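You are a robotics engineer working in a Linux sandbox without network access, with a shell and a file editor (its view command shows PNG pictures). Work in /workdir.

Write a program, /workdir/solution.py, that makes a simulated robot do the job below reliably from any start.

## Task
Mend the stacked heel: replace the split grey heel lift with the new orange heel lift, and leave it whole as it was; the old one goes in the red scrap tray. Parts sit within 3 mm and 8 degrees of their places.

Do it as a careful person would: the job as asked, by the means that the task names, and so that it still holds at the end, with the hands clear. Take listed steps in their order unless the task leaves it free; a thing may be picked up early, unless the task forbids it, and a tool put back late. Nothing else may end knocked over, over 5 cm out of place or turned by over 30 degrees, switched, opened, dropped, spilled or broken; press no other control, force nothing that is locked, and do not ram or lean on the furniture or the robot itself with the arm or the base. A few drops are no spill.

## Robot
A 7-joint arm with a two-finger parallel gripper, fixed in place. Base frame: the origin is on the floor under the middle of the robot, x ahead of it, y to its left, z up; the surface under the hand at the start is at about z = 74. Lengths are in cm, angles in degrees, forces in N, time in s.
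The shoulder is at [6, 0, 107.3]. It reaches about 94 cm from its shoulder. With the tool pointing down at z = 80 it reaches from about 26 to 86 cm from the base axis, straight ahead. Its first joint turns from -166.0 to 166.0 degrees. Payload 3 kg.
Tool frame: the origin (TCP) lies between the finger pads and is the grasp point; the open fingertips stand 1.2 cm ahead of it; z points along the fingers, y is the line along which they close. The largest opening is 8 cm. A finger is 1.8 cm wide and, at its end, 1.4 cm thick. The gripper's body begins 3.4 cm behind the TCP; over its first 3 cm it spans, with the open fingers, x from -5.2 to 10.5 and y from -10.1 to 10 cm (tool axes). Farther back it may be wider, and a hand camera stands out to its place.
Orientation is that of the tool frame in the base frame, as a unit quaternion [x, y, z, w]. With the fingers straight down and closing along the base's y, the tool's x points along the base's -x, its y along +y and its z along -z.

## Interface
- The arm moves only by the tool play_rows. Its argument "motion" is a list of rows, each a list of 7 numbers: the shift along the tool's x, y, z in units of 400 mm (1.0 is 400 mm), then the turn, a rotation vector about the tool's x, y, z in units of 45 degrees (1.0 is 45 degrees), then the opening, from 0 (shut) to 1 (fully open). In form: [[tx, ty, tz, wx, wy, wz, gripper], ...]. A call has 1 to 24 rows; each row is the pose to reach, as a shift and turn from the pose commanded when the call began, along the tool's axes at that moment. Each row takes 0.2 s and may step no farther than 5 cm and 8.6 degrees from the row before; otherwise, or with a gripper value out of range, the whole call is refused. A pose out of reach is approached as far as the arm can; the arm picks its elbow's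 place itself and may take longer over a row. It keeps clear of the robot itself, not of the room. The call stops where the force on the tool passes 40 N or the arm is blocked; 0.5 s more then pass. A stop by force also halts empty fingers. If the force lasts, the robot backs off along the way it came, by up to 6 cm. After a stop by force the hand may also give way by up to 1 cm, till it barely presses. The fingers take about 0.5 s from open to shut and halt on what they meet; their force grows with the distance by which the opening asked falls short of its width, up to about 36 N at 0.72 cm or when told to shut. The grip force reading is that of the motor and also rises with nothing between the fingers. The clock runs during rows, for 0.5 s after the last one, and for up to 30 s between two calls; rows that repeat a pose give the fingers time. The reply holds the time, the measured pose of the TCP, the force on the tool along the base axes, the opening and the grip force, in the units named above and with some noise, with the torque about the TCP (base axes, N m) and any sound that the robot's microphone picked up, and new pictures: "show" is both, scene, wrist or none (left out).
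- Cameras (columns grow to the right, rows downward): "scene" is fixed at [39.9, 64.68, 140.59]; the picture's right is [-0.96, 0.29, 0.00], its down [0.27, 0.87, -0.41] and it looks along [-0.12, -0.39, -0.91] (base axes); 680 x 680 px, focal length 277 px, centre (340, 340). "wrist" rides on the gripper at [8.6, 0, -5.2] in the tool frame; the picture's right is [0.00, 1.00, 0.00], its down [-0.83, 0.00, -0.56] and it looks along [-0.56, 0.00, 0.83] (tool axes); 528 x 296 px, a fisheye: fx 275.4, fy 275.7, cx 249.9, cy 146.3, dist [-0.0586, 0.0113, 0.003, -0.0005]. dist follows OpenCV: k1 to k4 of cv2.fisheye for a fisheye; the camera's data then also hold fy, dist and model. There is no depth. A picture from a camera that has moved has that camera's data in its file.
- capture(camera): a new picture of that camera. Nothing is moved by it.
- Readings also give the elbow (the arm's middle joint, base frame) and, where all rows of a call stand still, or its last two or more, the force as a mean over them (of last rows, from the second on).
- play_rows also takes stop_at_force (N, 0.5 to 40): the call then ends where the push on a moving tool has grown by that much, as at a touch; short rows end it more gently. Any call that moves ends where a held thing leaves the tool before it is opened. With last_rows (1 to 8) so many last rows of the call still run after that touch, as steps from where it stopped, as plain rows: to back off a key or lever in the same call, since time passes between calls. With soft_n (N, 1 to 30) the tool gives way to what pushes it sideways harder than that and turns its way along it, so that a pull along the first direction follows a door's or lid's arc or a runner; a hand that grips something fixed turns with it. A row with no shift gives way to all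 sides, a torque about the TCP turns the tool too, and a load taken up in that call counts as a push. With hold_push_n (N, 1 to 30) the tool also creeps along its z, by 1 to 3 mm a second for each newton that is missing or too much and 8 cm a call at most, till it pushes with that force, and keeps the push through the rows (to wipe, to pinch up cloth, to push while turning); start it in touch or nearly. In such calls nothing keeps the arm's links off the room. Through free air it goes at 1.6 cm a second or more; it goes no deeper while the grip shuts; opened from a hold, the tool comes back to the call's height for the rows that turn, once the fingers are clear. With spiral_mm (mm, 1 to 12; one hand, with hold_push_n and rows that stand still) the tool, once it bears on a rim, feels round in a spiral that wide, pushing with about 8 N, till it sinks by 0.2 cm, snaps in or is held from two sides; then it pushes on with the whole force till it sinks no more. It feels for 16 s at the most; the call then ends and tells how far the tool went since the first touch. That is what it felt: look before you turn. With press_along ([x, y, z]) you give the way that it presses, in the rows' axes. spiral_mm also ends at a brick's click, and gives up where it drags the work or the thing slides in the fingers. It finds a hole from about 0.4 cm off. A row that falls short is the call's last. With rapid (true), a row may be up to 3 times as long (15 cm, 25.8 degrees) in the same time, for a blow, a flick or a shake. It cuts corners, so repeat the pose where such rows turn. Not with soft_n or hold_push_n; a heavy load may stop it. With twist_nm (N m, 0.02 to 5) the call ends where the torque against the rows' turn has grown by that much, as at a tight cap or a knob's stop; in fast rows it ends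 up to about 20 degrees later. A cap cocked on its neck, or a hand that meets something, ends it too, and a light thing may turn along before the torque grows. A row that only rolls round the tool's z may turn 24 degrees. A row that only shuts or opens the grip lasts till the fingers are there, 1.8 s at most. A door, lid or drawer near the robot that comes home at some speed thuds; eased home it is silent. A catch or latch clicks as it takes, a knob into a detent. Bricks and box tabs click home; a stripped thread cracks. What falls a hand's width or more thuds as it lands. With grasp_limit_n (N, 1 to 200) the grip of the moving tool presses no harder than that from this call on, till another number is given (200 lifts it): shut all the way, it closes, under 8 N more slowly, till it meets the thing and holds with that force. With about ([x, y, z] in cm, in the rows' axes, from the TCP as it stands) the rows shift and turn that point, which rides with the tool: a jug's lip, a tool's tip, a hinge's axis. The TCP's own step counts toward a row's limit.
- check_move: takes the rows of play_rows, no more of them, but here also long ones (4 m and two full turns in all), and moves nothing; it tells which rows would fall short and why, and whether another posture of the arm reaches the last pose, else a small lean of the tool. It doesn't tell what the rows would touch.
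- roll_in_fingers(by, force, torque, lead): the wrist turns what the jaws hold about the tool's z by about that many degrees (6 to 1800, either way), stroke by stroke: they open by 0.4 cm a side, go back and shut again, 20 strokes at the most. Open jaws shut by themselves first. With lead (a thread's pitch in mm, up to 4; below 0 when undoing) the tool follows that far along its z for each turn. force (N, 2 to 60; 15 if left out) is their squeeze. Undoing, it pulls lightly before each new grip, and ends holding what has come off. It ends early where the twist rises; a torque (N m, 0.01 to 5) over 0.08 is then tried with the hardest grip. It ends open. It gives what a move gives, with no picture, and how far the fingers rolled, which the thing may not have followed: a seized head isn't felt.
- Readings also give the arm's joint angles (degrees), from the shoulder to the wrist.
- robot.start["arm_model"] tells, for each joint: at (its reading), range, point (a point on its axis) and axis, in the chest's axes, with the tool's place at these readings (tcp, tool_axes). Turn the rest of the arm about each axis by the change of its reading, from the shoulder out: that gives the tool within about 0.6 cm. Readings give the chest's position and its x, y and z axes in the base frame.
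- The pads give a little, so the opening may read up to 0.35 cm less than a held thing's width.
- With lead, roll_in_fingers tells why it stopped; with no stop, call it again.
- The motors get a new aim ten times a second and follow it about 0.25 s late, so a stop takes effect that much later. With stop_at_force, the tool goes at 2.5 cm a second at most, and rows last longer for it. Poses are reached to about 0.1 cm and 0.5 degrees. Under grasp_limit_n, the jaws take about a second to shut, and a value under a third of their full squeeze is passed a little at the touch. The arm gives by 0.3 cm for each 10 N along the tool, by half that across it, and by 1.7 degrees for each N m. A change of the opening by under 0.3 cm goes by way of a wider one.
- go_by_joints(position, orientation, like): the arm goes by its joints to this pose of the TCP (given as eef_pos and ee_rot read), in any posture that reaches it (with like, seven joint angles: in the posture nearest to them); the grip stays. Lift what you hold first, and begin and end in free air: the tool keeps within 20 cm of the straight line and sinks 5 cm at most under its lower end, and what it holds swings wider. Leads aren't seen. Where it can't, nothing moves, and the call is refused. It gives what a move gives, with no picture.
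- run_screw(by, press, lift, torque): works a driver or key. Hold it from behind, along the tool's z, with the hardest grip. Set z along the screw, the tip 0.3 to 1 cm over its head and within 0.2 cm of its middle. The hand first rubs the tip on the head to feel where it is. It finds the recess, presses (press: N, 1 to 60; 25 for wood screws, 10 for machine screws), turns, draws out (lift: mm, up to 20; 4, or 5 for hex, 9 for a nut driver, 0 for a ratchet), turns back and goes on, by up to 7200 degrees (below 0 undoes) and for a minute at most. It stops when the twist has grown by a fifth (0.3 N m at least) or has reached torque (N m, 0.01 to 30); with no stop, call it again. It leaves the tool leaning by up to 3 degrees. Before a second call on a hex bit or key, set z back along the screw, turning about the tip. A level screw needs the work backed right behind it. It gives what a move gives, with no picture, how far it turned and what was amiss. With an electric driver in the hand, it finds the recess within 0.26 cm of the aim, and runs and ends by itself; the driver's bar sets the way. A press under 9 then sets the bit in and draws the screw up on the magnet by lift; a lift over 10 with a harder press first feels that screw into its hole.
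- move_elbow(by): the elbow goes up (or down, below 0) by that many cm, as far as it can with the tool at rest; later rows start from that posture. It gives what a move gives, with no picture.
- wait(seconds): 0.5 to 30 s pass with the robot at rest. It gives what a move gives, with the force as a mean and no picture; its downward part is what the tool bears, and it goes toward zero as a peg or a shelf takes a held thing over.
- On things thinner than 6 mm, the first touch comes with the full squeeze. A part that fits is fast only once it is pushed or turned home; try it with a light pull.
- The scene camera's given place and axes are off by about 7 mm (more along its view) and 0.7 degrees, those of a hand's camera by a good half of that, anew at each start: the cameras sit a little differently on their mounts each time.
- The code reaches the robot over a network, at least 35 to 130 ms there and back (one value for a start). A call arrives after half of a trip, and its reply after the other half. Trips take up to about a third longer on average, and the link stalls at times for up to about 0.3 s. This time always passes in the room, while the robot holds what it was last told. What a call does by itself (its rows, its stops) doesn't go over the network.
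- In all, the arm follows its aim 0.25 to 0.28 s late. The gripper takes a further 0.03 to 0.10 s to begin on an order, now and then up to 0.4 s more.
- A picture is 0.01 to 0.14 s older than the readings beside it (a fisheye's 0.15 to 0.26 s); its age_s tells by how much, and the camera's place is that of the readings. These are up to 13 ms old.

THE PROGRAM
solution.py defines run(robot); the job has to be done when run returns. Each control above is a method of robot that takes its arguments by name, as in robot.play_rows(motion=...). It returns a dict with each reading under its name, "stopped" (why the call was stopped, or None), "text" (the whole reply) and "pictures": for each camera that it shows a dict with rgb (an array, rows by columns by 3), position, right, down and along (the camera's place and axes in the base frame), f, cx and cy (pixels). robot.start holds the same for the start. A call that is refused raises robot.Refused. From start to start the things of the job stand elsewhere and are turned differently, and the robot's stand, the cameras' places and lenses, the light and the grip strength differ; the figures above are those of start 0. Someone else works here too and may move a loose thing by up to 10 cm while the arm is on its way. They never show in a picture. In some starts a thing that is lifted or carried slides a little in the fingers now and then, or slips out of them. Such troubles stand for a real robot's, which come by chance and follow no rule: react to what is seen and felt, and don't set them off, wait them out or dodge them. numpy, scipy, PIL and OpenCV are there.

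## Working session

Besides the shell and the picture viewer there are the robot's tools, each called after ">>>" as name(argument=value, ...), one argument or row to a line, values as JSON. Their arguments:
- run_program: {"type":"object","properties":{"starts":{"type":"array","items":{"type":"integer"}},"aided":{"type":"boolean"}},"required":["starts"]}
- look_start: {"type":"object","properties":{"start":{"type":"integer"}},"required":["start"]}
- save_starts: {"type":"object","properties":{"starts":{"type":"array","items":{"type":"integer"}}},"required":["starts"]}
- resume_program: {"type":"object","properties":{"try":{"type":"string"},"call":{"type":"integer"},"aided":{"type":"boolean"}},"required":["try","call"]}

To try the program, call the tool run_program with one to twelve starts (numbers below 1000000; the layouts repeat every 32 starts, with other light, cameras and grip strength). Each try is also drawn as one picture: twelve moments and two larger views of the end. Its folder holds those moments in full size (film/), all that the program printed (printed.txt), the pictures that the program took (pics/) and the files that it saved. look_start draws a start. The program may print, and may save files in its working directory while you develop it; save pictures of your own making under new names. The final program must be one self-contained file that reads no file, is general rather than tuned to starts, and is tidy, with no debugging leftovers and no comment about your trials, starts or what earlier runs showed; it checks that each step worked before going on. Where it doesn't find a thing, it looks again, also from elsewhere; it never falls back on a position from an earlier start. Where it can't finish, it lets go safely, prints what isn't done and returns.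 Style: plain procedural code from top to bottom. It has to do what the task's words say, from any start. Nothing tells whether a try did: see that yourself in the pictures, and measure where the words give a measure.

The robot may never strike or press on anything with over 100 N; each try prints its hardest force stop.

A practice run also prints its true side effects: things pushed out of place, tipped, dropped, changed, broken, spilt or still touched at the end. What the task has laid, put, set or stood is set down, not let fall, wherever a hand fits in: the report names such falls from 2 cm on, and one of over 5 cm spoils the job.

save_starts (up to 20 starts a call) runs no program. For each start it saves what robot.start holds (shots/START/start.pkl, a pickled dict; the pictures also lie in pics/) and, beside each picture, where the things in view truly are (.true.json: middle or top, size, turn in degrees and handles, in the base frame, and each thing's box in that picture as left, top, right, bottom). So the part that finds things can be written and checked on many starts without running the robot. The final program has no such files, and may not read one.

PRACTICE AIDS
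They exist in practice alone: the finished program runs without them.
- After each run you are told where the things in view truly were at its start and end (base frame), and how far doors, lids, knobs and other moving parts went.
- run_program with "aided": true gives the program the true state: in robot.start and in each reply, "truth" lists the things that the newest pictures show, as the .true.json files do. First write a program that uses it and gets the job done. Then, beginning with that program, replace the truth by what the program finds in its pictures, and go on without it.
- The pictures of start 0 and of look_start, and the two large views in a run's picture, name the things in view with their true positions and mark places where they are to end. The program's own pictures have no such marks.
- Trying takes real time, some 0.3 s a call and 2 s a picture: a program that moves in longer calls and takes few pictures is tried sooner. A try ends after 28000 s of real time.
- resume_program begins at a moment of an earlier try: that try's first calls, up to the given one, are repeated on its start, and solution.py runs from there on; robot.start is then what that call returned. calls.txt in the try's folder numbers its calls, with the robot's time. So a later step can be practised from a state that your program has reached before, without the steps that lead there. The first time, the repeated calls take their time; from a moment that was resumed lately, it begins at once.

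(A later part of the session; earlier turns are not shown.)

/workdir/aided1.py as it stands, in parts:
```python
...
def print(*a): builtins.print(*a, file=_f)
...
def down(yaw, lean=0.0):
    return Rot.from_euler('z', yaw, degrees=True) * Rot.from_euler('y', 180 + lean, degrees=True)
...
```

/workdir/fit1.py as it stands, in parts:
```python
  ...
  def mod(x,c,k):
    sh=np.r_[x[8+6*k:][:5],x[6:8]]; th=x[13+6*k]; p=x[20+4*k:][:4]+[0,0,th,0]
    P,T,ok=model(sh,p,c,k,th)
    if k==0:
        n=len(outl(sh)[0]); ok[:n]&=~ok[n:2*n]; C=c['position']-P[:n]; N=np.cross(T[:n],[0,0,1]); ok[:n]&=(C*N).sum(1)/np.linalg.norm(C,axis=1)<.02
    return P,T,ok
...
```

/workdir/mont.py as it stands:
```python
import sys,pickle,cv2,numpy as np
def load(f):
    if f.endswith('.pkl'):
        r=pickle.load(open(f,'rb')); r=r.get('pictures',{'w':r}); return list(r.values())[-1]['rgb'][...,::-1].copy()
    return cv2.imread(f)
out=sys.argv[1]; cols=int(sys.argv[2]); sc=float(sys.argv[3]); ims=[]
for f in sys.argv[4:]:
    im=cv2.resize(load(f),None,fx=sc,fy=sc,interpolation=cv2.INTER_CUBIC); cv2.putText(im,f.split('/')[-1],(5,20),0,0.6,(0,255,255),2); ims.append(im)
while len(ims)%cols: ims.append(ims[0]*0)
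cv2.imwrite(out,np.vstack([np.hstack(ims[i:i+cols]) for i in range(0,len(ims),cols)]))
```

View /workdir/v/a.png

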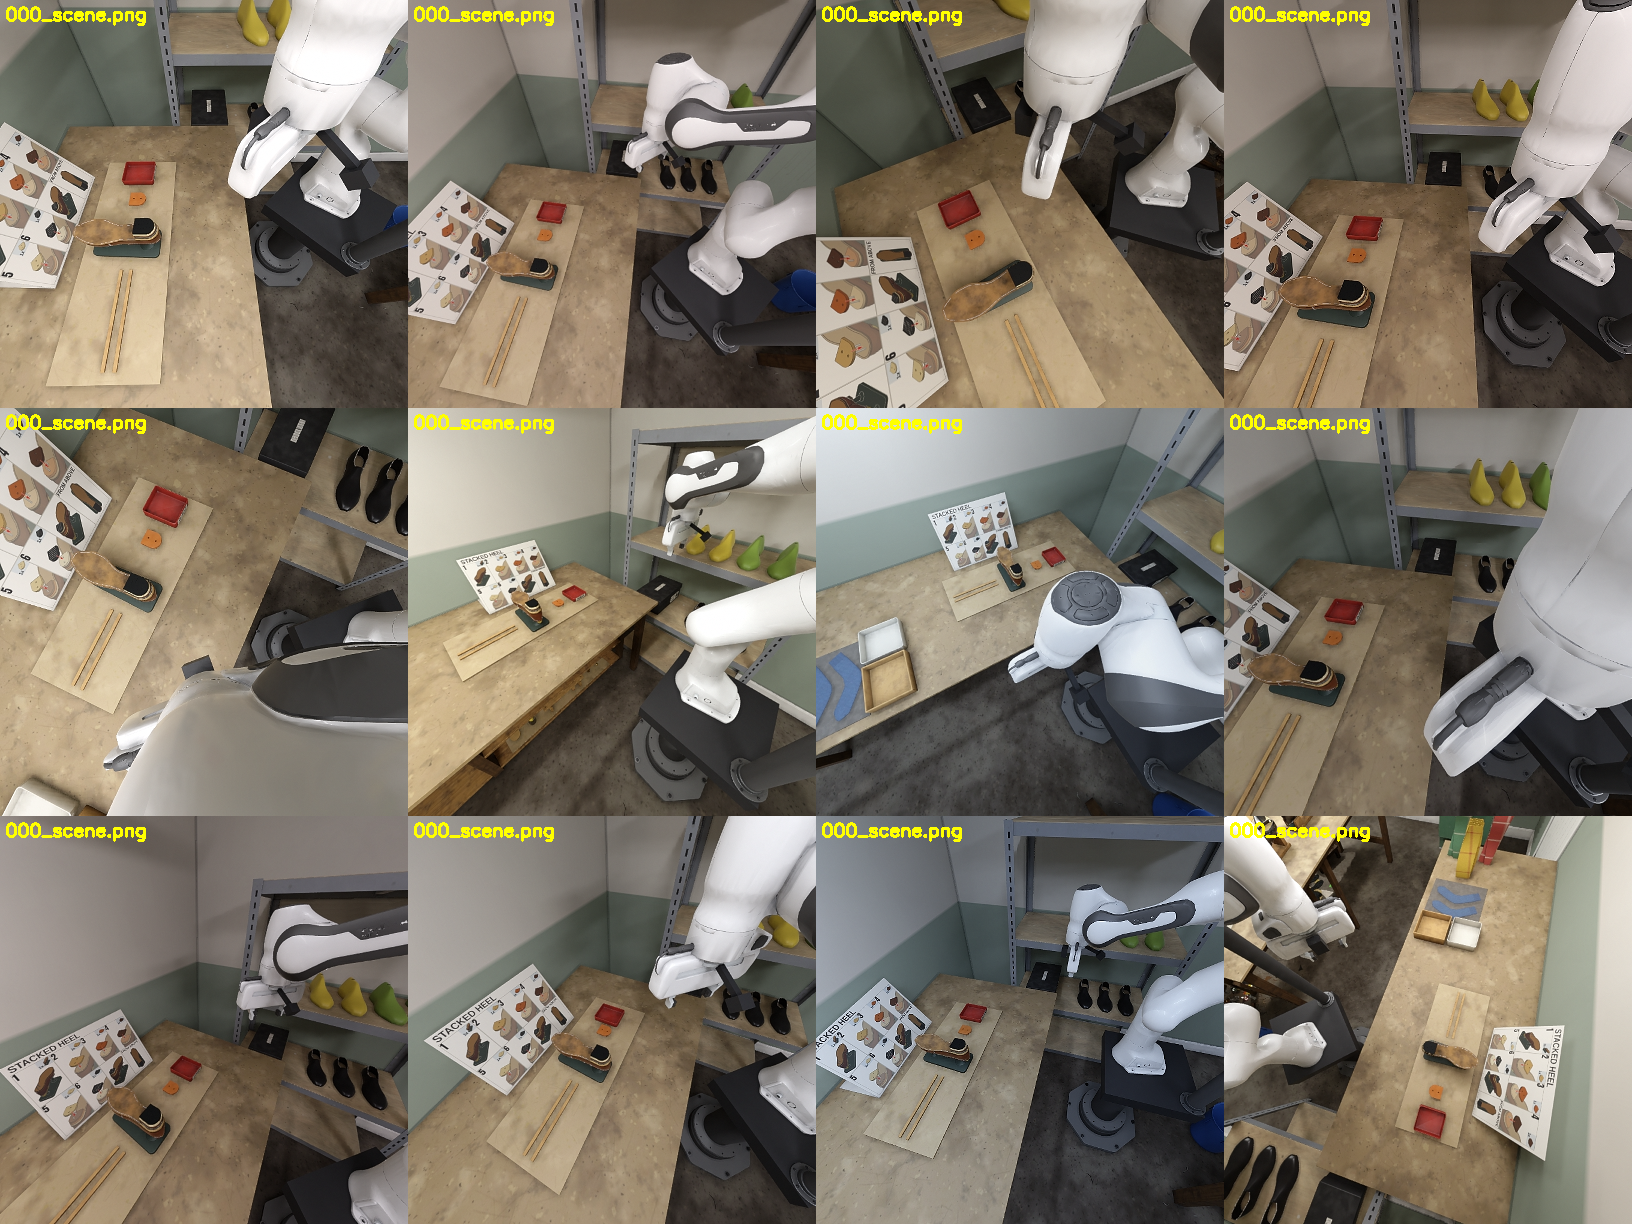

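View /workdir/v/b.png

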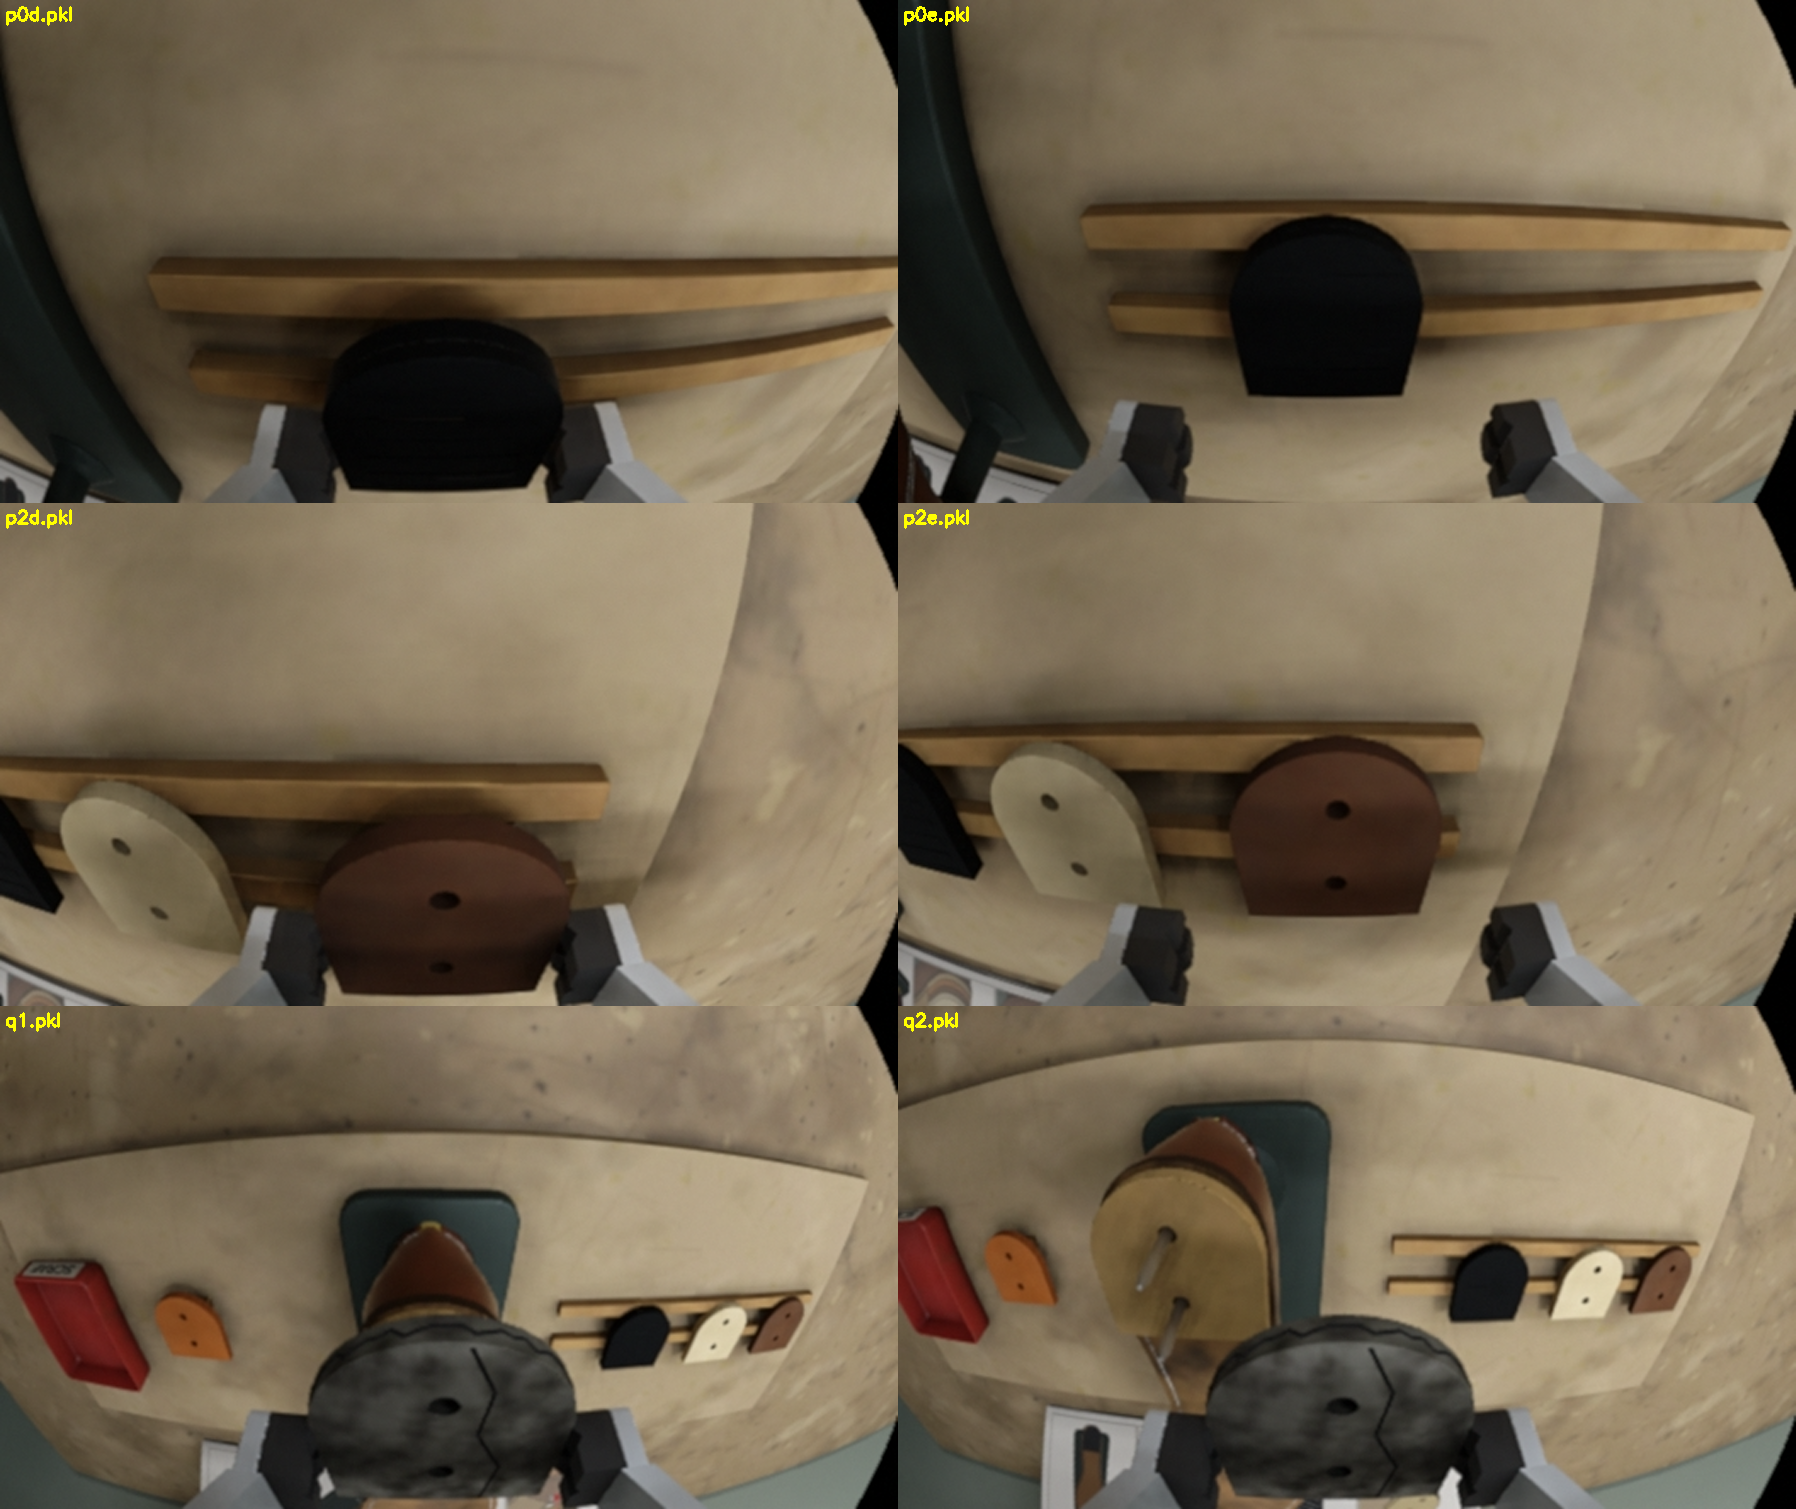

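```bash
cd /workdir; mkdir -p src; cat > src/a_head.py <<'EOF'
"""Mend a stacked heel: unstack it, scrap the split grey lift, restack it with the orange one.

Lengths are in cm and angles in degrees; poses are 4 x 4 matrices in the base frame.
A part's frame lies on its underside between its two holes, x towards its flat front, z up.
The heel's frame is that of the rubber top piece in its place.
The hand's frame is the tool's, turned so that x points away from the camera and z up the fingers.
"""
import cv2
import numpy as np
from numpy.linalg import inv, norm
from scipy.ndimage import gaussian_filter1d, map_coordinates
from scipy.spatial.transform import Rotation

# Each part's outline, the height of its seat in the heel's frame, and its tone (see tones).
PARTS = {
    'rubber': dict(back=-2.67, front=2.85, half=2.35, thick=0.87, seat=0.0, tone=(-1.7, -0.14, -0.23)),
    'cream': dict(back=-2.79, front=2.89, half=2.475, thick=0.68, seat=-0.7, tone=(0.55, -0.01, 0.03)),
    'brown': dict(back=-2.91, front=2.89, half=2.6, thick=0.68, seat=-1.4, tone=(-0.8, 0.29, 0.09)),
    'grey': dict(back=-3.03, front=2.89, half=2.72, thick=0.68, seat=-2.1, tone=(-0.45, -0.1, -0.15)),
    'orange': dict(back=-3.03, front=2.89, half=2.72, thick=0.68, seat=-2.1, tone=(-0.39, 0.45, 0.5)),
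}
HOLE_PLACE, HOLE_RADIUS = 1.3, 0.28
PIN_TIPS, SOLE, BOARD, BENCH = 0.4, -2.8, -13.9, -14.8     # heights in the heel's frame
BENCH_Z = 74.0                                             # only to begin the search with
TRAY_HALF, TRAY_RIM, TRAY_FLOOR = (5.0, 6.0), 2.8, 0.4
SOLE_TONE, TRAY_TONE = (-0.28, 0.12, 0.12), (-0.73, 0.89, -0.1)
FINGERTIP = 1.2
SHOULDER = np.array([6.0, 0.0])
FLIP = np.diag([-1.0, 1.0, -1.0, 1.0])                     # tool frame <-> hand frame

state = {}


class Stuck(Exception):
    """The job cannot go on."""


# ---------------------------------------------------------------- poses

def frame(x=0.0, y=0.0, z=0.0, yaw=0.0, pitch=0.0, roll=0.0):
    return frames(np.array([[x, y, z, yaw, pitch, roll]], float))[0]


def frames(rows):
    poses = np.tile(np.eye(4), (len(rows), 1, 1))
    poses[:, :3, :3] = Rotation.from_euler('ZYX', rows[:, 3:], degrees=True).as_matrix()
    poses[:, :3, 3] = rows[:, :3]
    return poses


def numbers(pose):
    """x, y, z, yaw, pitch and roll of a pose."""
    return np.r_[pose[:3, 3], Rotation.from_matrix(pose[:3, :3]).as_euler('ZYX', degrees=True)]


def apply(pose, points):
    return points @ np.swapaxes(pose[..., :3, :3], -1, -2) + pose[..., None, :3, 3]


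def level(pose):
    return frame(*numbers(pose)[:4])


def at_height(pose, z):
    return frame(z=z - pose[2, 3]) @ pose


def apart(a, b):
    return norm(a[:2, 3] - b[:2, 3])


def tilt(pose):
    return np.degrees(np.arccos(np.clip(pose[2, 2], -1, 1)))


EOF
cat > src/b_vision.py <<'EOF'
# ---------------------------------------------------------------- pictures

def given_pose(picture):
    pose = np.eye(4)
    pose[:3, :3] = Rotation.from_matrix(np.c_[picture['right'], picture['down'], picture['along']]).as_matrix()
    pose[:3, 3] = picture['position']
    return pose


def camera_pose(view):
    return view['hand'] @ state['mount'] if 'hand' in view else given_pose(view)


def to_pixels(view, points):
    """Pixels of points given in the camera's frame."""
    x, y, z = np.moveaxis(points, -1, 0)
    if view.get('model') == 'fisheye':
        radius = np.hypot(x, y) + 1e-9
        angle = np.minimum(np.arctan2(radius, z), 1.5)
        scale = angle * np.polyval([*view['dist'][::-1], 1.0], angle ** 2) / radius
    else:
        scale = 1 / np.maximum(z, 1e-3)
    return np.stack([view['f'] * x * scale + view['cx'], view.get('fy', view['f']) * y * scale + view['cy']], -1)


def project(view, points):
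    return to_pixels(view, apply(inv(camera_pose(view)), points))


def pick_pixels(image, pixels):
    """The image's values at these pixels; its border stands for all that lies outside."""
    column = np.clip(np.rint(pixels[..., 0]), 0, image.shape[1] - 1).astype(int)
    row = np.clip(np.rint(pixels[..., 1]), 0, image.shape[0] - 1).astype(int)
    return image[row, column]


def cover(view, points):
    """Mask of the pixels that the convex hull of these points covers."""
    mask = np.zeros(view['rgb'].shape[:2], np.uint8)
    cv2.fillConvexPoly(mask, cv2.convexHull(np.rint(project(view, points)).astype(np.int32)), 1)
    return mask > 0


def box_corners(xs, ys, zs):
    return np.array([[x, y, z] for x in xs for y in ys for z in zs], float)


def tones(rgb):
    """Log brightness, red over green and green over blue, each relative to the bench's wood."""
    log = np.log(rgb.astype(np.float32) + 8)
    tone = np.dstack([log.mean(2), log[..., 0] - log[..., 1], log[..., 1] - log[..., 2]])
    wood = tone[(tone[..., 1] > 0.04) & (tone[..., 2] > 0.08)]
    if len(wood) < 100:
        wood = tone.reshape(-1, 3)
    return tone - np.median(wood[wood[:, 0] >= np.median(wood[:, 0])], 0)


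def likeness(tone, wanted, spread):
    return np.exp(-0.5 * (((tone - wanted) / spread) ** 2).sum(-1))


def make_view(picture, hand=None, width=None):
    """A picture with its tones, its edge directions and the pixels that show the room."""
    view = dict(picture, tone=tones(picture['rgb']))
    smooth = cv2.GaussianBlur(np.sqrt(picture['rgb'].astype(np.float32)), (0, 0), 1.0)
    slope = (cv2.Sobel(smooth, -1, 1, 0) + 1j * cv2.Sobel(smooth, -1, 0, 1)) / 8
    doubled = (slope ** 2).sum(2)
    doubled /= abs(doubled) + 0.03
    view['edges'] = cv2.GaussianBlur(doubled.real, (0, 0), 1.5) + 1j * cv2.GaussianBlur(doubled.imag, (0, 0), 1.5)
    free = np.zeros(doubled.shape, bool)
    free[3:-3, 3:-3] = True
    if hand is not None:
        view['hand'] = hand
        rows, columns = np.indices(free.shape)
        free &= np.hypot(columns - view['cx'], rows - view['cy']) < 1.04 * view['f']
        for side in (-1, 1):
            tip = box_corners((-1.1, 1.1), side * (width / 2 + np.array([-0.25, 1.7])), [-FINGERTIP - 0.15])
            root = box_corners((-1.3, 1.3), side * (width / 2 + np.array([-0.1, 3.0])), [2.5])
            free &= ~cover(view, apply(hand, np.vstack([tip, root])))
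    view['free'] = free
    return view


def plane_points(plane, half, cell):
    """A square grid on a plane; columns run along its x and rows along its y."""
    steps = np.arange(-round(half / cell), round(half / cell) + 1) * cell
    x, y = np.meshgrid(steps, steps)
    return apply(plane, np.dstack([x, y, 0 * x]))


def on_plane(view, image, points, unseen=0.0):
    pixels = project(view, points)
    values = pick_pixels(cv2.GaussianBlur(image.astype(np.float32), (0, 0), 0.7), pixels)
    return np.where(pick_pixels(view['free'], pixels), values, np.float32(unseen))


def patch_mean(image, corners, yaw, cell):
    """For each cell, the image's mean over a polygon laid there at this yaw."""
    corners = np.array(corners, float) @ frame(yaw=yaw)[:2, :2].T / cell
    size = int(abs(corners).max()) + 2
    kernel = np.zeros((2 * size + 1, 2 * size + 1), np.float32)
    cv2.fillPoly(kernel, [np.rint((corners + size) * 16).astype(np.int32)], 1.0, shift=4)
    return cv2.filter2D(image, -1, kernel / kernel.sum(), borderType=cv2.BORDER_CONSTANT)


def disc(radius):
    angles = np.linspace(0, 2 * np.pi, 24, endpoint=False)
    return radius * np.c_[np.cos(angles), np.sin(angles)]


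def spot_score(image, cell):
    """How well a part-sized spot stands out from what lies round it."""
    inner, middle, outer = (patch_mean(image, disc(r), 0, cell) for r in (2.0, 3.6, 4.8))
    return inner - (outer * 4.8 ** 2 - middle * 3.6 ** 2) / (4.8 ** 2 - 3.6 ** 2)


def spot_shoe(views):
    """Rough pose of the heel and its score: a black top with a tan sole ahead of it, lower down."""
    cell, heel_z = 0.6, BENCH_Z - BENCH
    grid = plane_points(frame(*SHOULDER, heel_z), 90, cell)
    top_points, sole_points = grid + [0, 0, PARTS['rubber']['thick']], grid + [0, 0, SOLE]
    top = sum(on_plane(v, likeness(v['tone'], PARTS['rubber']['tone'], (0.5, 0.1, 0.14)), top_points) for v in views)
    sole = sum(on_plane(v, likeness(v['tone'], SOLE_TONE, (0.4, 0.07, 0.09)), sole_points) for v in views)
    bench = sum(on_plane(v, likeness(v['tone'], (0, 0, 0), (0.4, 0.05, 0.08)), sole_points) for v in views)
    top = np.maximum(spot_score(top, cell), 0)
    best = (0.0, None)
    for yaw in range(-180, 180, 5):
        inside = patch_mean(sole - bench, [(6, 2), (14, 3.2), (19.5, 1.5), (19.5, -1.5), (14, -3.2), (6, -2)], yaw, cell)
        beside = sum(patch_mean(bench - sole, [(5, 5 * s), (20, 5 * s), (20, 9 * s), (5, 9 * s)], yaw, cell) for s in (-1, 1))
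        score = np.cbrt(top * np.maximum(inside, 0) * np.maximum(beside / 2, 0))
        index = np.unravel_index(score.argmax(), score.shape)
        if score[index] > best[0]:
            best = (score[index], frame(*grid[index], yaw))
    return best


EOF
cat > t1.py <<'EOF'
exec(open('src/a_head.py').read()+open('src/b_vision.py').read())
import pickle,json,time
np.set_printoptions(suppress=True,precision=2,linewidth=200)
def hand_of(r):
    p=np.eye(4); p[:3,:3]=Rotation.from_quat(r['ee_rot']).as_matrix(); p[:3,3]=r['eef_pos']; return p@FLIP
for i in range(40):
    s=pickle.load(open(f'shots/{i}/start.pkl','rb')); T={x['name']:x for x in json.load(open(f'shots/{i}/pics/000_scene.true.json'))['things']}
    H=hand_of(s); state['mount']=inv(H)@given_pose(s['pictures']['wrist'])
    V=[make_view(s['pictures']['scene']),make_view(s['pictures']['wrist'],H,s['width'])]
    t=T['rubber top piece']; tr=frame(*t['centre'][:2],88.8,t['yaw']); o=[]
    t0=time.time()
    for vs in (V,V[:1],V[1:]):
        sc,p=spot_shoe(vs); o+=[round(float(sc),2),numbers(inv(tr)@p)[[0,1,3]] if p is not None else None]
    print(i,t['centre'],t['yaw'],T['split grey heel lift']['centre'][2],*o,round(time.time()-t0,1))
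EOF
python t1.py
```

```text
0 [40.6, 46.3, 89.3] 45.0 87.0 1.32 [ 0.07 -0.21  0.  ] 0.76 [-0.35 -0.64  0.  ] 0.58 [ 0.07 -0.21  0.  ] 7.4
1 [33.5, 60.4, 89.3] 45.0 87.0 1.22 [-1.48  0.07  0.  ] 0.69 [-1.06  0.49  0.  ] 0.57 [-1.06 -0.35  0.  ] 6.4
2 [37.0, 56.9, 89.3] 45.0 87.0 1.06 [-0.64 -0.92  0.  ] 0.69 [ 0.64 -1.34  0.  ] 0.47 [-1.06 -0.49  0.  ] 6.7
3 [40.6, 46.2, 89.3] 45.0 87.0 1.3 [ 0.14 -0.14  0.  ] 0.68 [ 0.14 -0.14 -5.  ] 0.62 [ 0.14 -0.14  0.  ] 6.5
4 [44.1, 56.9, 89.3] 45.0 87.0 0.4 [-31.96 -69.72  85.  ] 0.22 [ -58.27  -17.96 -135.  ] 0.37 [-0.14 -1.41  0.  ] 5.9
5 [33.5, 67.5, 89.3] 45.0 87.0 1.03 [-0.99 -0.28  0.  ] 0.61 [-0.99 -1.13  0.  ] 0.51 [-0.99  0.57  0.  ] 5.6
6 [37.0, 63.9, 89.3] 45.0 87.0 0.63 [ 0.78  0.49 -5.  ] 0.63 [ 0.78  0.49 -5.  ] 0.16 [-49.71  -4.17  55.  ] 6.1
7 [40.6, 60.4, 89.3] 45.0 87.0 1.23 [0.28 0.   0.  ] 0.73 [-0.14  0.42  0.  ] 0.52 [-0.57 -0.85  5.  ] 6.0
8 [40.6, 60.4, 89.3] 45.0 87.0 1.02 [-0.57  0.85  0.  ] 0.67 [0.28 0.85 0.  ] 0.33 [-0.99  0.42  0.  ] 5.6
9 [40.6, 46.3, 89.3] 45.0 87.0 1.25 [ 0.07 -0.21  0.  ] 0.66 [ 1.34 -0.64  0.  ] 0.64 [-0.35  0.21  0.  ] 5.4
10 [33.5, 67.5, 89.3] 45.0 87.0 0.37 [-29.84 -66.47  95.  ] 0.16 [ -56.99  -25.74 -115.  ] 0.56 [-0.57  0.99  0.  ] 5.4
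11 [40.6, 46.2, 89.3] 45.0 87.0 1.22 [-0.28  0.28  0.  ] 0.58 [-0.28  0.28  0.  ] 0.65 [-0.71  0.71  0.  ] 5.4
12 [40.6, 60.4, 89.3] 45.0 87.0 0.99 [-0.99  0.42  0.  ] 0.67 [-0.57  0.    0.  ] 0.28 [-1.41  0.85  5.  ] 5.4
13 [76.4, 24.0, 89.3] 0.0 87.0 0.57 [0.4 0.  5. ] 0.5 [1.  0.6 0. ] 0.2 [-38.6 -58.2  95. ] 5.6
14 [76.4, 24.0, 89.3] 0.0 87.0 0.88 [-1.4  0.6  5. ] 0.65 [-0.8  1.2  0. ] 0.22 [-2.  0. 20.] 5.6
15 [47.6, 53.3, 89.3] 45.0 87.0 1.28 [-0.49  0.64  0.  ] 0.75 [-0.49  0.64  0.  ] 0.5 [-0.92  1.06  0.  ] 5.5
16 [37.1, 63.9, 89.3] 45.0 87.0 0.3 [-27.29 -55.44 140.  ] 0.15 [ -53.6   -18.95 -115.  ] 0.14 [  5.8  -29.98 -25.  ] 5.5
17 [40.6, 60.4, 89.3] 45.0 87.0 0.72 [-0.14 -0.42  0.  ] 0.66 [ 0.28 -0.85  0.  ] 0.16 [-47.66  -2.12 -35.  ] 5.6
18 [40.6, 60.4, 89.3] 45.0 87.0 0.12 [ 21.07 -25.88  75.  ] 0.04 [ -0.57   0.   -75.  ] 0.55 [-0.14  0.42  0.  ] 6.5
19 [37.1, 63.9, 89.3] 45.0 87.0 1.03 [-0.99  0.57 -5.  ] 0.71 [-0.99 -0.28  0.  ] 0.3 [-1.41  0.99  0.  ] 7.3
20 [37.1, 63.9, 89.3] 45.0 87.0 0.71 [ 0.28  0.14 -5.  ] 0.69 [ 0.28  0.14 -5.  ] 0.12 [-48.51  -0.28 -30.  ] 7.3
21 [37.0, 56.9, 89.3] 45.0 87.0 1.02 [-0.21  0.35  0.  ] 0.69 [0.21 1.63 0.  ] 0.45 [-0.21 -0.49  0.  ] 6.9
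22 [44.1, 56.9, 89.3] 45.0 87.0 1.21 [-0.99  0.28  0.  ] 0.67 [-0.57  0.71  0.  ] 0.54 [-1.41  0.71  0.  ] 7.5
23 [26.4, 60.4, 89.3] 45.0 87.0 0.73 [ 0.14 -0.71  0.  ] 0.62 [-0.71 -0.71  0.  ] 0.15 [  5.66 -10.47  50.  ] 7.0
24 [30.0, 56.9, 89.3] 45.0 87.0 1.26 [ 0.07 -0.78  0.  ] 0.69 [ 0.07 -0.78  0.  ] 0.56 [-0.35 -1.2   0.  ] 6.6
25 [33.5, 60.4, 89.3] 45.0 87.0 1.21 [-0.21 -0.35  0.  ] 0.66 [-0.21 -1.2   0.  ] 0.61 [0.21 0.07 0.  ] 6.3
26 [40.6, 60.4, 89.3] 45.0 87.0 1.36 [-0.57  0.    0.  ] 0.68 [-0.14 -0.42  0.  ] 0.67 [-0.57  0.    0.  ] 5.8
27 [37.0, 56.9, 89.3] 45.0 87.0 0.85 [-0.21  0.35 -5.  ] 0.69 [ 0.64  0.35 -5.  ] 0.25 [-43.91  -0.07 -40.  ] 7.2
28 [37.0, 63.9, 89.3] 45.0 87.0 1.18 [-0.07 -0.35  0.  ] 0.68 [-0.07 -0.35  0.  ] 0.54 [-0.92 -0.35  5.  ] 5.7
29 [76.4, 24.0, 89.3] 0.0 87.0 0.64 [-0.2 -0.6  0. ] 0.64 [-0.2 -0.6  0. ] 0.09 [  4.6 -19.2 -30. ] 5.7
30 [30.0, 63.9, 89.3] 45.0 87.0 0.86 [-0.64 -0.64 -5.  ] 0.65 [-0.21 -1.06  0.  ] 0.13 [-15.91   5.3  -10.  ] 6.2
31 [33.5, 53.3, 89.3] 45.0 87.0 0.75 [-1.13  0.42 -5.  ] 0.59 [ 0.99  0.   -5.  ] 0.23 [-39.74   0.85 -45.  ] 7.1
32 [40.6, 46.2, 89.3] 45.0 87.0 1.32 [ 0.14 -0.14  0.  ] 0.75 [0.57 0.28 0.  ] 0.58 [ 0.14 -0.14  0.  ] 6.8
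33 [33.5, 60.4, 89.3] 45.0 87.0 1.13 [-1.06  0.49  0.  ] 0.73 [-0.21  0.49  0.  ] 0.34 [ -1.48   1.77 -15.  ] 6.6
34 [37.0, 56.9, 89.3] 45.0 87.0 1.2 [-0.64  0.78  0.  ] 0.75 [-0.21  1.2   0.  ] 0.44 [-1.91  0.35  0.  ] 6.6
35 [40.6, 46.3, 89.3] 45.0 87.0 0.94 [ 0.49 -0.64  0.  ] 0.69 [ 0.49 -0.64  0.  ] 0.26 [ 0.07 -1.06  0.  ] 6.0
36 [44.1, 56.9, 89.3] 45.0 87.0 0.96 [-0.57 -0.14  0.  ] 0.53 [-0.14  0.28  0.  ] 0.47 [-0.14 -0.57  0.  ] 5.9
37 [33.5, 67.5, 89.3] 45.0 87.0 0.82 [-0.14  0.57  0.  ] 0.72 [0.71 0.57 0.  ] 0.19 [-2.69  1.41  0.  ] 6.6
38 [37.0, 63.9, 89.3] 45.0 87.0 1.21 [0.78 0.49 0.  ] 0.72 [0.78 0.49 0.  ] 0.57 [-0.07 -0.35  0.  ] 6.1
39 [40.6, 60.4, 89.3] 45.0 87.0 1.17 [-0.14  0.42  0.  ] 0.63 [-0.14  0.42  0.  ] 0.54 [-0.57  0.85  0.  ] 6.2
```

```bash
cd /workdir; python mont.py v/a.png 4 0.7 $(for i in 4 10 16 18; do echo shots/$i/pics/000_scene.png; done); python mont.py v/b.png 3 1 $(for i in 4 10 16 18 6 13 17 20 23 27 29 30; do echo shots/$i/pics/000_wrist.png; done)
```

```text
(no output)
```

View /workdir/v/a.png

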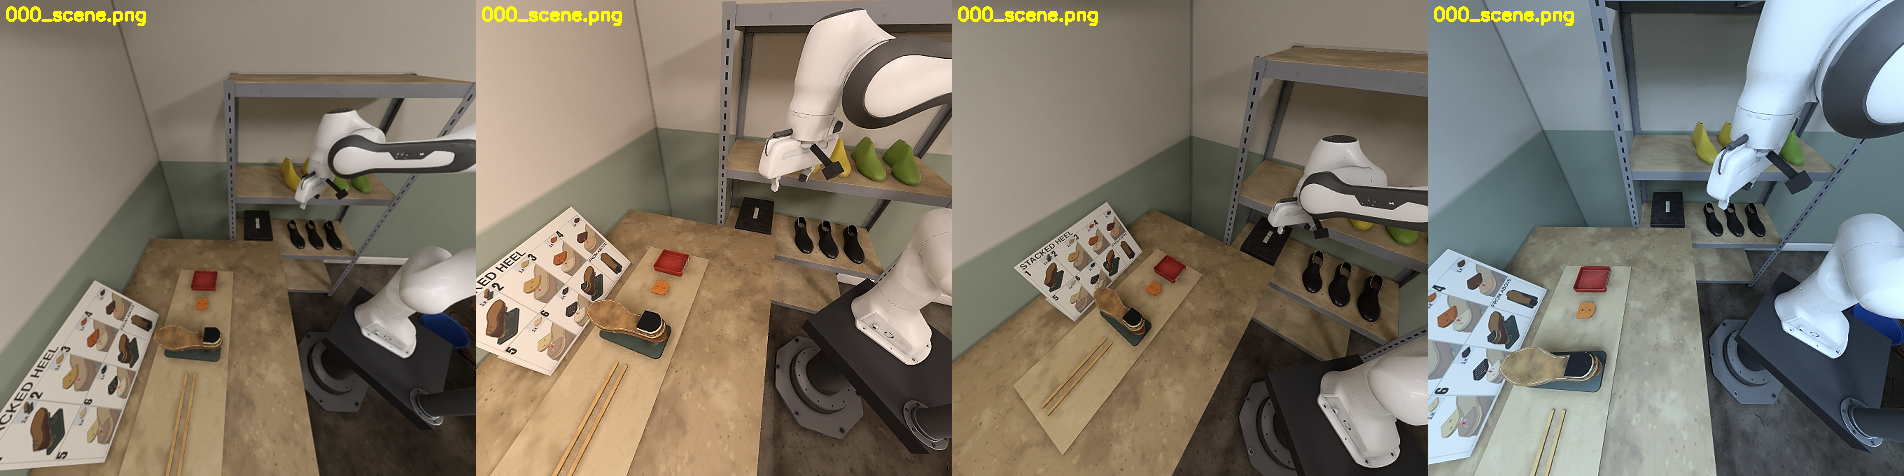

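View /workdir/v/b.png

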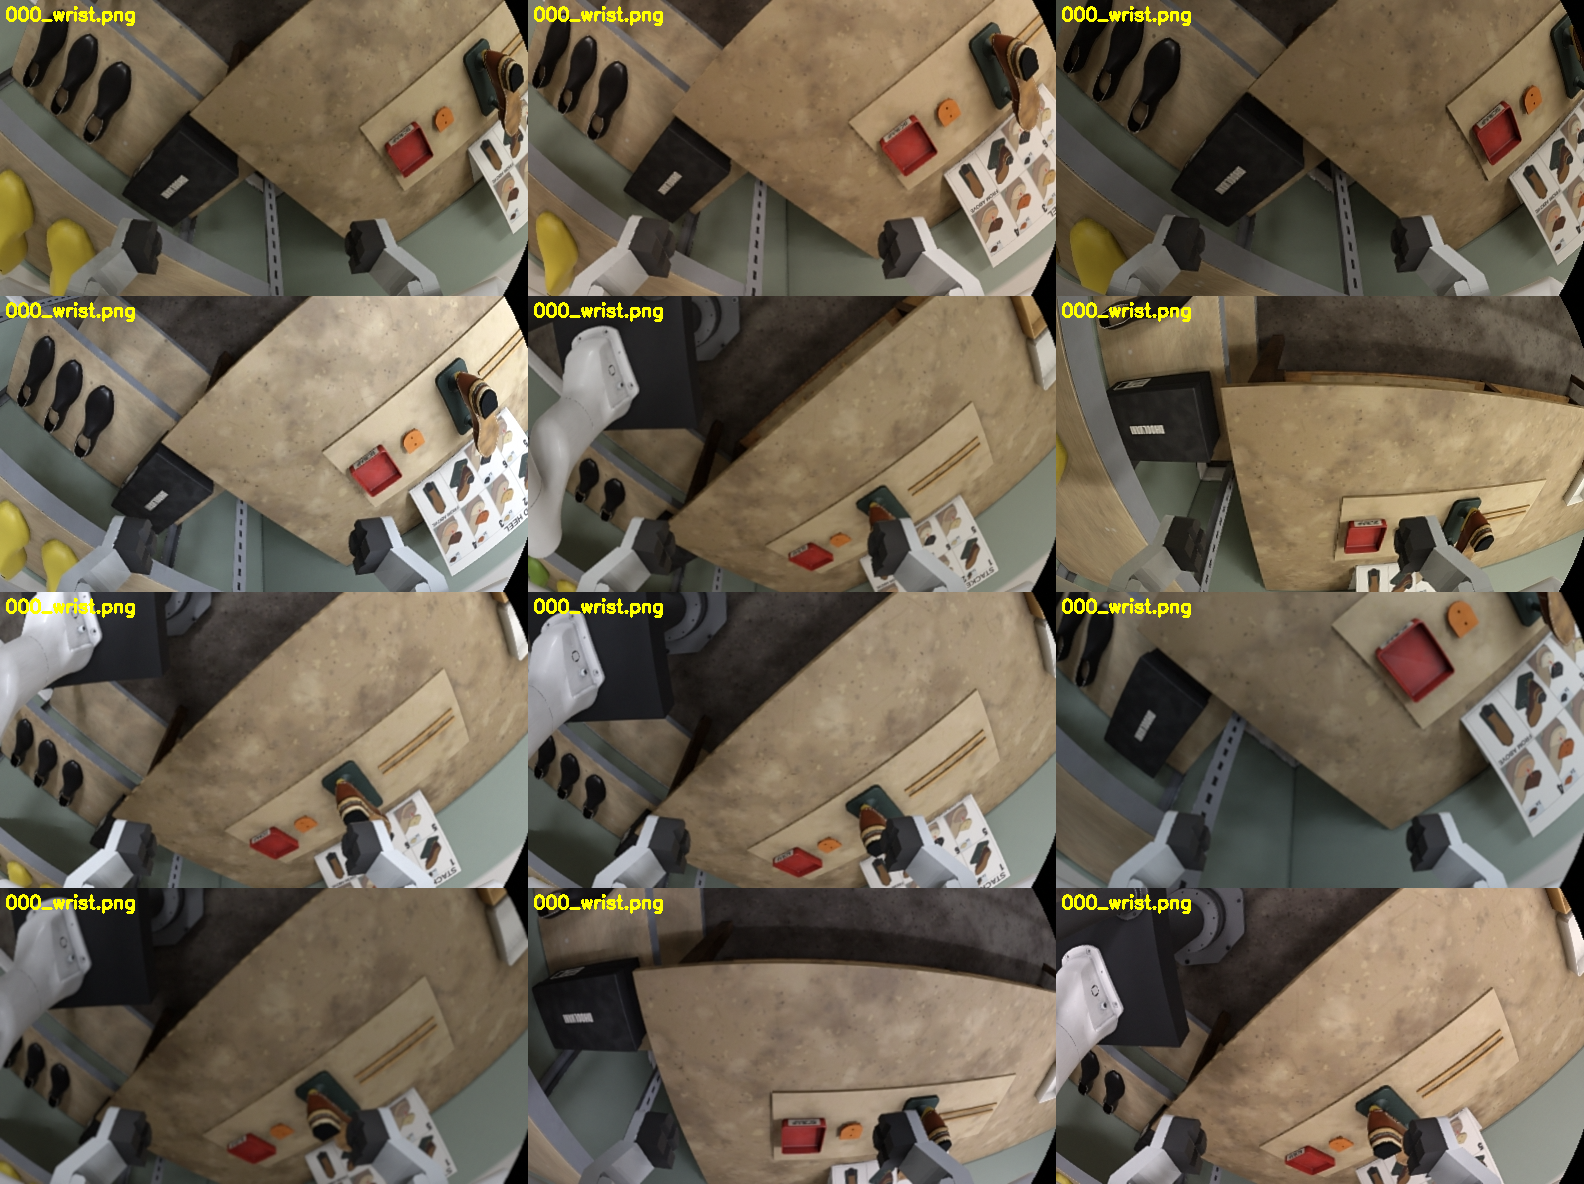

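```bash
cd /workdir; python - <<'EOF'
s=open('src/b_vision.py').read()
a=s.index('def tones(rgb)'); b=s.index('def likeness')
s=s[:a]+'''def tones(rgb):
    """Log brightness, red over green and green over blue, each relative to the picture's median."""
    log = np.log(cv2.GaussianBlur(rgb.astype(np.float32), (0, 0), 0.7) + 8)
    tone = np.dstack([log.mean(2), log[..., 0] - log[..., 1], log[..., 1] - log[..., 2]])
    return tone - np.median(tone, (0, 1))


'''+s[b:]
a=s.index('def on_plane'); b=s.index('def patch_mean')
s=s[:a]+'''def tones_on(view, points, cell):
    """Tones on a grid, relative to the bench round about; far from every tone where unseen."""
    pixels = project(view, points)
    tone = pick_pixels(view['tone'], pixels)
    steps = np.float32([40, 200, 200])
    around = cv2.medianBlur(np.clip(tone * steps + 128.5, 0, 255).astype(np.uint8), 2 * int(15 / cell) + 1)
    return np.where(pick_pixels(view['free'], pixels)[..., None], tone - (around - np.float32(128)) / steps, UNSEEN)


'''+s[b:]
a=s.index("    top_points, sole_points"); b=s.index("    best = (0.0, None)")
s=s[:a]+'''    top, sole, bench = np.zeros((3, *grid.shape[:2]), np.float32)
    for view in views:
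        high, low = (tones_on(view, grid + [0, 0, z], cell) for z in (PARTS['rubber']['thick'], SOLE))
        top += likeness(high, PARTS['rubber']['tone'], (0.6, 0.12, 0.16))
        sole += likeness(low, SOLE_TONE, (0.4, 0.07, 0.09))
        bench += likeness(low, (0, 0, 0), (0.4, 0.05, 0.08))
    top = np.maximum(spot_score(top, cell), 0)
'''+s[b:]
open('src/b_vision.py','w').write(s)
s=open('src/a_head.py').read()
s=s.replace("FINGERTIP = 1.2\n","UNSEEN = np.float32(9)\nFINGERTIP = 1.2\n").replace("SOLE_TONE, TRAY_TONE = (-0.28, 0.12, 0.12)","SOLE_TONE, TRAY_TONE = (-0.2, 0.12, 0.12)").replace("(-1.7, -0.14","(-1.6, -0.14")
open('src/a_head.py','w').write(s)
EOF
python t1.py | cut -d' ' -f1,7-
```

```text
0 1.39 [ 0.07 -0.21  0.  ] 0.82 [-0.35 -0.64  0.  ] 0.6 [-0.35  0.21  0.  ] 8.0
1 1.29 [-1.48  0.07  0.  ] 0.75 [-1.06  0.49  0.  ] 0.57 [-1.06 -0.35  0.  ] 6.9
2 1.15 [-0.64 -0.92  0.  ] 0.75 [ 0.64 -1.34  0.  ] 0.52 [-1.48 -0.07  0.  ] 7.2
3 1.42 [ 0.14 -0.14  0.  ] 0.77 [ 0.57 -0.57  0.  ] 0.65 [ 0.14 -0.14  0.  ] 6.7
4 1.22 [-0.14 -0.57  0.  ] 0.77 [-0.14 -0.57  0.  ] 0.44 [-0.14 -1.41  0.  ] 6.2
5 0.99 [-0.99 -0.28  0.  ] 0.7 [-1.41 -1.56  0.  ] 0.38 [-0.99 -0.28  5.  ] 5.8
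6 0.7 [0.78 0.49 0.  ] 0.7 [0.78 0.49 0.  ] 0.3 [-52.68 -30.05 100.  ] 5.6
7 1.32 [0.28 0.   0.  ] 0.78 [-0.14  0.42  0.  ] 0.56 [-0.14 -0.42  0.  ] 5.6
8 1.06 [-0.57  0.85  0.  ] 0.72 [0.28 0.85 0.  ] 0.37 [-39.6  -22.91 110.  ] 6.0
9 1.39 [ 0.07 -0.21  0.  ] 0.79 [ 0.92 -0.21  0.  ] 0.65 [-0.35  0.21  0.  ] 6.7
10 1.27 [-0.57  0.99  0.  ] 0.69 [-0.57  0.99  0.  ] 0.58 [-0.99  0.57  5.  ] 6.2
11 1.26 [-0.28  0.28  0.  ] 0.62 [0.57 0.28 0.  ] 0.65 [-0.71  0.71  0.  ] 8.2
12 1.09 [-0.99  0.42  0.  ] 0.75 [-0.57  0.    0.  ] 0.46 [-52.33 -30.55  85.  ] 9.1
13 0.62 [-0.2  0.   5. ] 0.53 [1.  0.6 0. ] 0.22 [-38.6 -59.4  95. ] 8.2
14 0.94 [-1.4  0.6  5. ] 0.7 [-0.8  1.2  0. ] 0.25 [-2.  0. 15.] 9.4
15 1.22 [-0.49  0.64  0.  ] 0.78 [-0.49  0.64  0.  ] 0.42 [-42.07 -23.97 110.  ] 9.0
16 0.67 [-1.41  0.14  0.  ] 0.67 [-1.41  0.14  0.  ] 0.25 [-49.78 -58.41 -40.  ] 8.8
17 0.74 [-0.14 -0.42  0.  ] 0.7 [ 0.28 -0.85  0.  ] 0.43 [-55.3  -32.67  85.  ] 8.9
18 1.39 [-0.14  0.42  0.  ] 0.75 [0.28 0.   0.  ] 0.65 [-0.57  0.    5.  ] 9.1
19 1.04 [-0.99  0.57 -5.  ] 0.75 [-0.99 -0.28  0.  ] 0.3 [-43.42 -25.74 105.  ] 9.1
20 0.79 [ 0.28 -0.71  0.  ] 0.76 [ 0.28 -0.71  0.  ] 0.23 [-48.08 -27.01 105.  ] 9.2
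21 0.95 [0.21 0.78 0.  ] 0.71 [-0.21  1.2   0.  ] 0.37 [-0.64 -0.92  0.  ] 9.0
22 1.35 [-1.41  0.71  0.  ] 0.79 [-0.57  0.71  0.  ] 0.58 [-1.41  0.71  0.  ] 8.8
23 0.75 [ 0.14 -0.71  0.  ] 0.69 [-0.71 -0.71  0.  ] 0.26 [-15.13 -51.62 -70.  ] 8.3
24 1.33 [ 0.07 -0.78  0.  ] 0.73 [ 0.07 -0.78  0.  ] 0.6 [-0.35 -1.2   0.  ] 7.7
25 1.31 [-0.21 -0.35  0.  ] 0.73 [-0.21 -1.2   0.  ] 0.64 [0.21 0.07 0.  ] 7.5
26 1.45 [-0.57  0.    0.  ] 0.77 [-0.57  0.    0.  ] 0.67 [-0.57  0.    0.  ] 8.0
27 0.98 [ 0.21 -0.07  0.  ] 0.77 [ 0.64  0.35 -5.  ] 0.34 [ -44.34   -0.49 -110.  ] 9.5
28 1.27 [-0.07 -0.35  0.  ] 0.73 [-0.07 -0.35  0.  ] 0.56 [-0.92 -0.35  5.  ] 8.6
29 0.69 [-0.2  0.   0. ] 0.69 [-0.2  0.   0. ] 0.29 [ -31.4  -52.8 -135. ] 8.6
30 0.94 [-0.64 -0.64  0.  ] 0.73 [-0.21 -1.06  0.  ] 0.25 [ -47.73  -24.82 -120.  ] 8.7
31 0.8 [-0.71  0.    0.  ] 0.66 [ 0.99  0.   -5.  ] 0.28 [ -46.53  -26.3  -110.  ] 9.1
32 1.39 [0.57 0.28 0.  ] 0.83 [0.57 0.28 0.  ] 0.58 [ 0.14 -0.14  0.  ] 8.8
33 1.03 [-1.06  0.49  0.  ] 0.75 [-0.21  0.49  0.  ] 0.25 [ -48.15  -24.54 -120.  ] 8.6
34 1.14 [-1.06  0.35  5.  ] 0.77 [-0.21  1.2   0.  ] 0.37 [-1.91  0.35  5.  ] 9.2
35 0.98 [ 0.49 -0.64  0.  ] 0.72 [ 0.49 -0.64  0.  ] 0.25 [ 0.07 -1.06  0.  ] 8.3
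36 1.18 [-0.57 -0.14  0.  ] 0.68 [-0.14  0.28  0.  ] 0.55 [-0.14 -0.57  0.  ] 7.1
37 0.86 [-0.14  0.57  0.  ] 0.78 [0.71 0.57 0.  ] 0.29 [-47.66 -34.22 110.  ] 9.3
38 1.29 [0.78 0.49 0.  ] 0.76 [0.78 0.49 0.  ] 0.6 [-0.07 -0.35  0.  ] 8.7
39 1.16 [-0.14  0.42  0.  ] 0.68 [-0.57  0.    0.  ] 0.51 [-0.57  0.85  5.  ] 8.9
```

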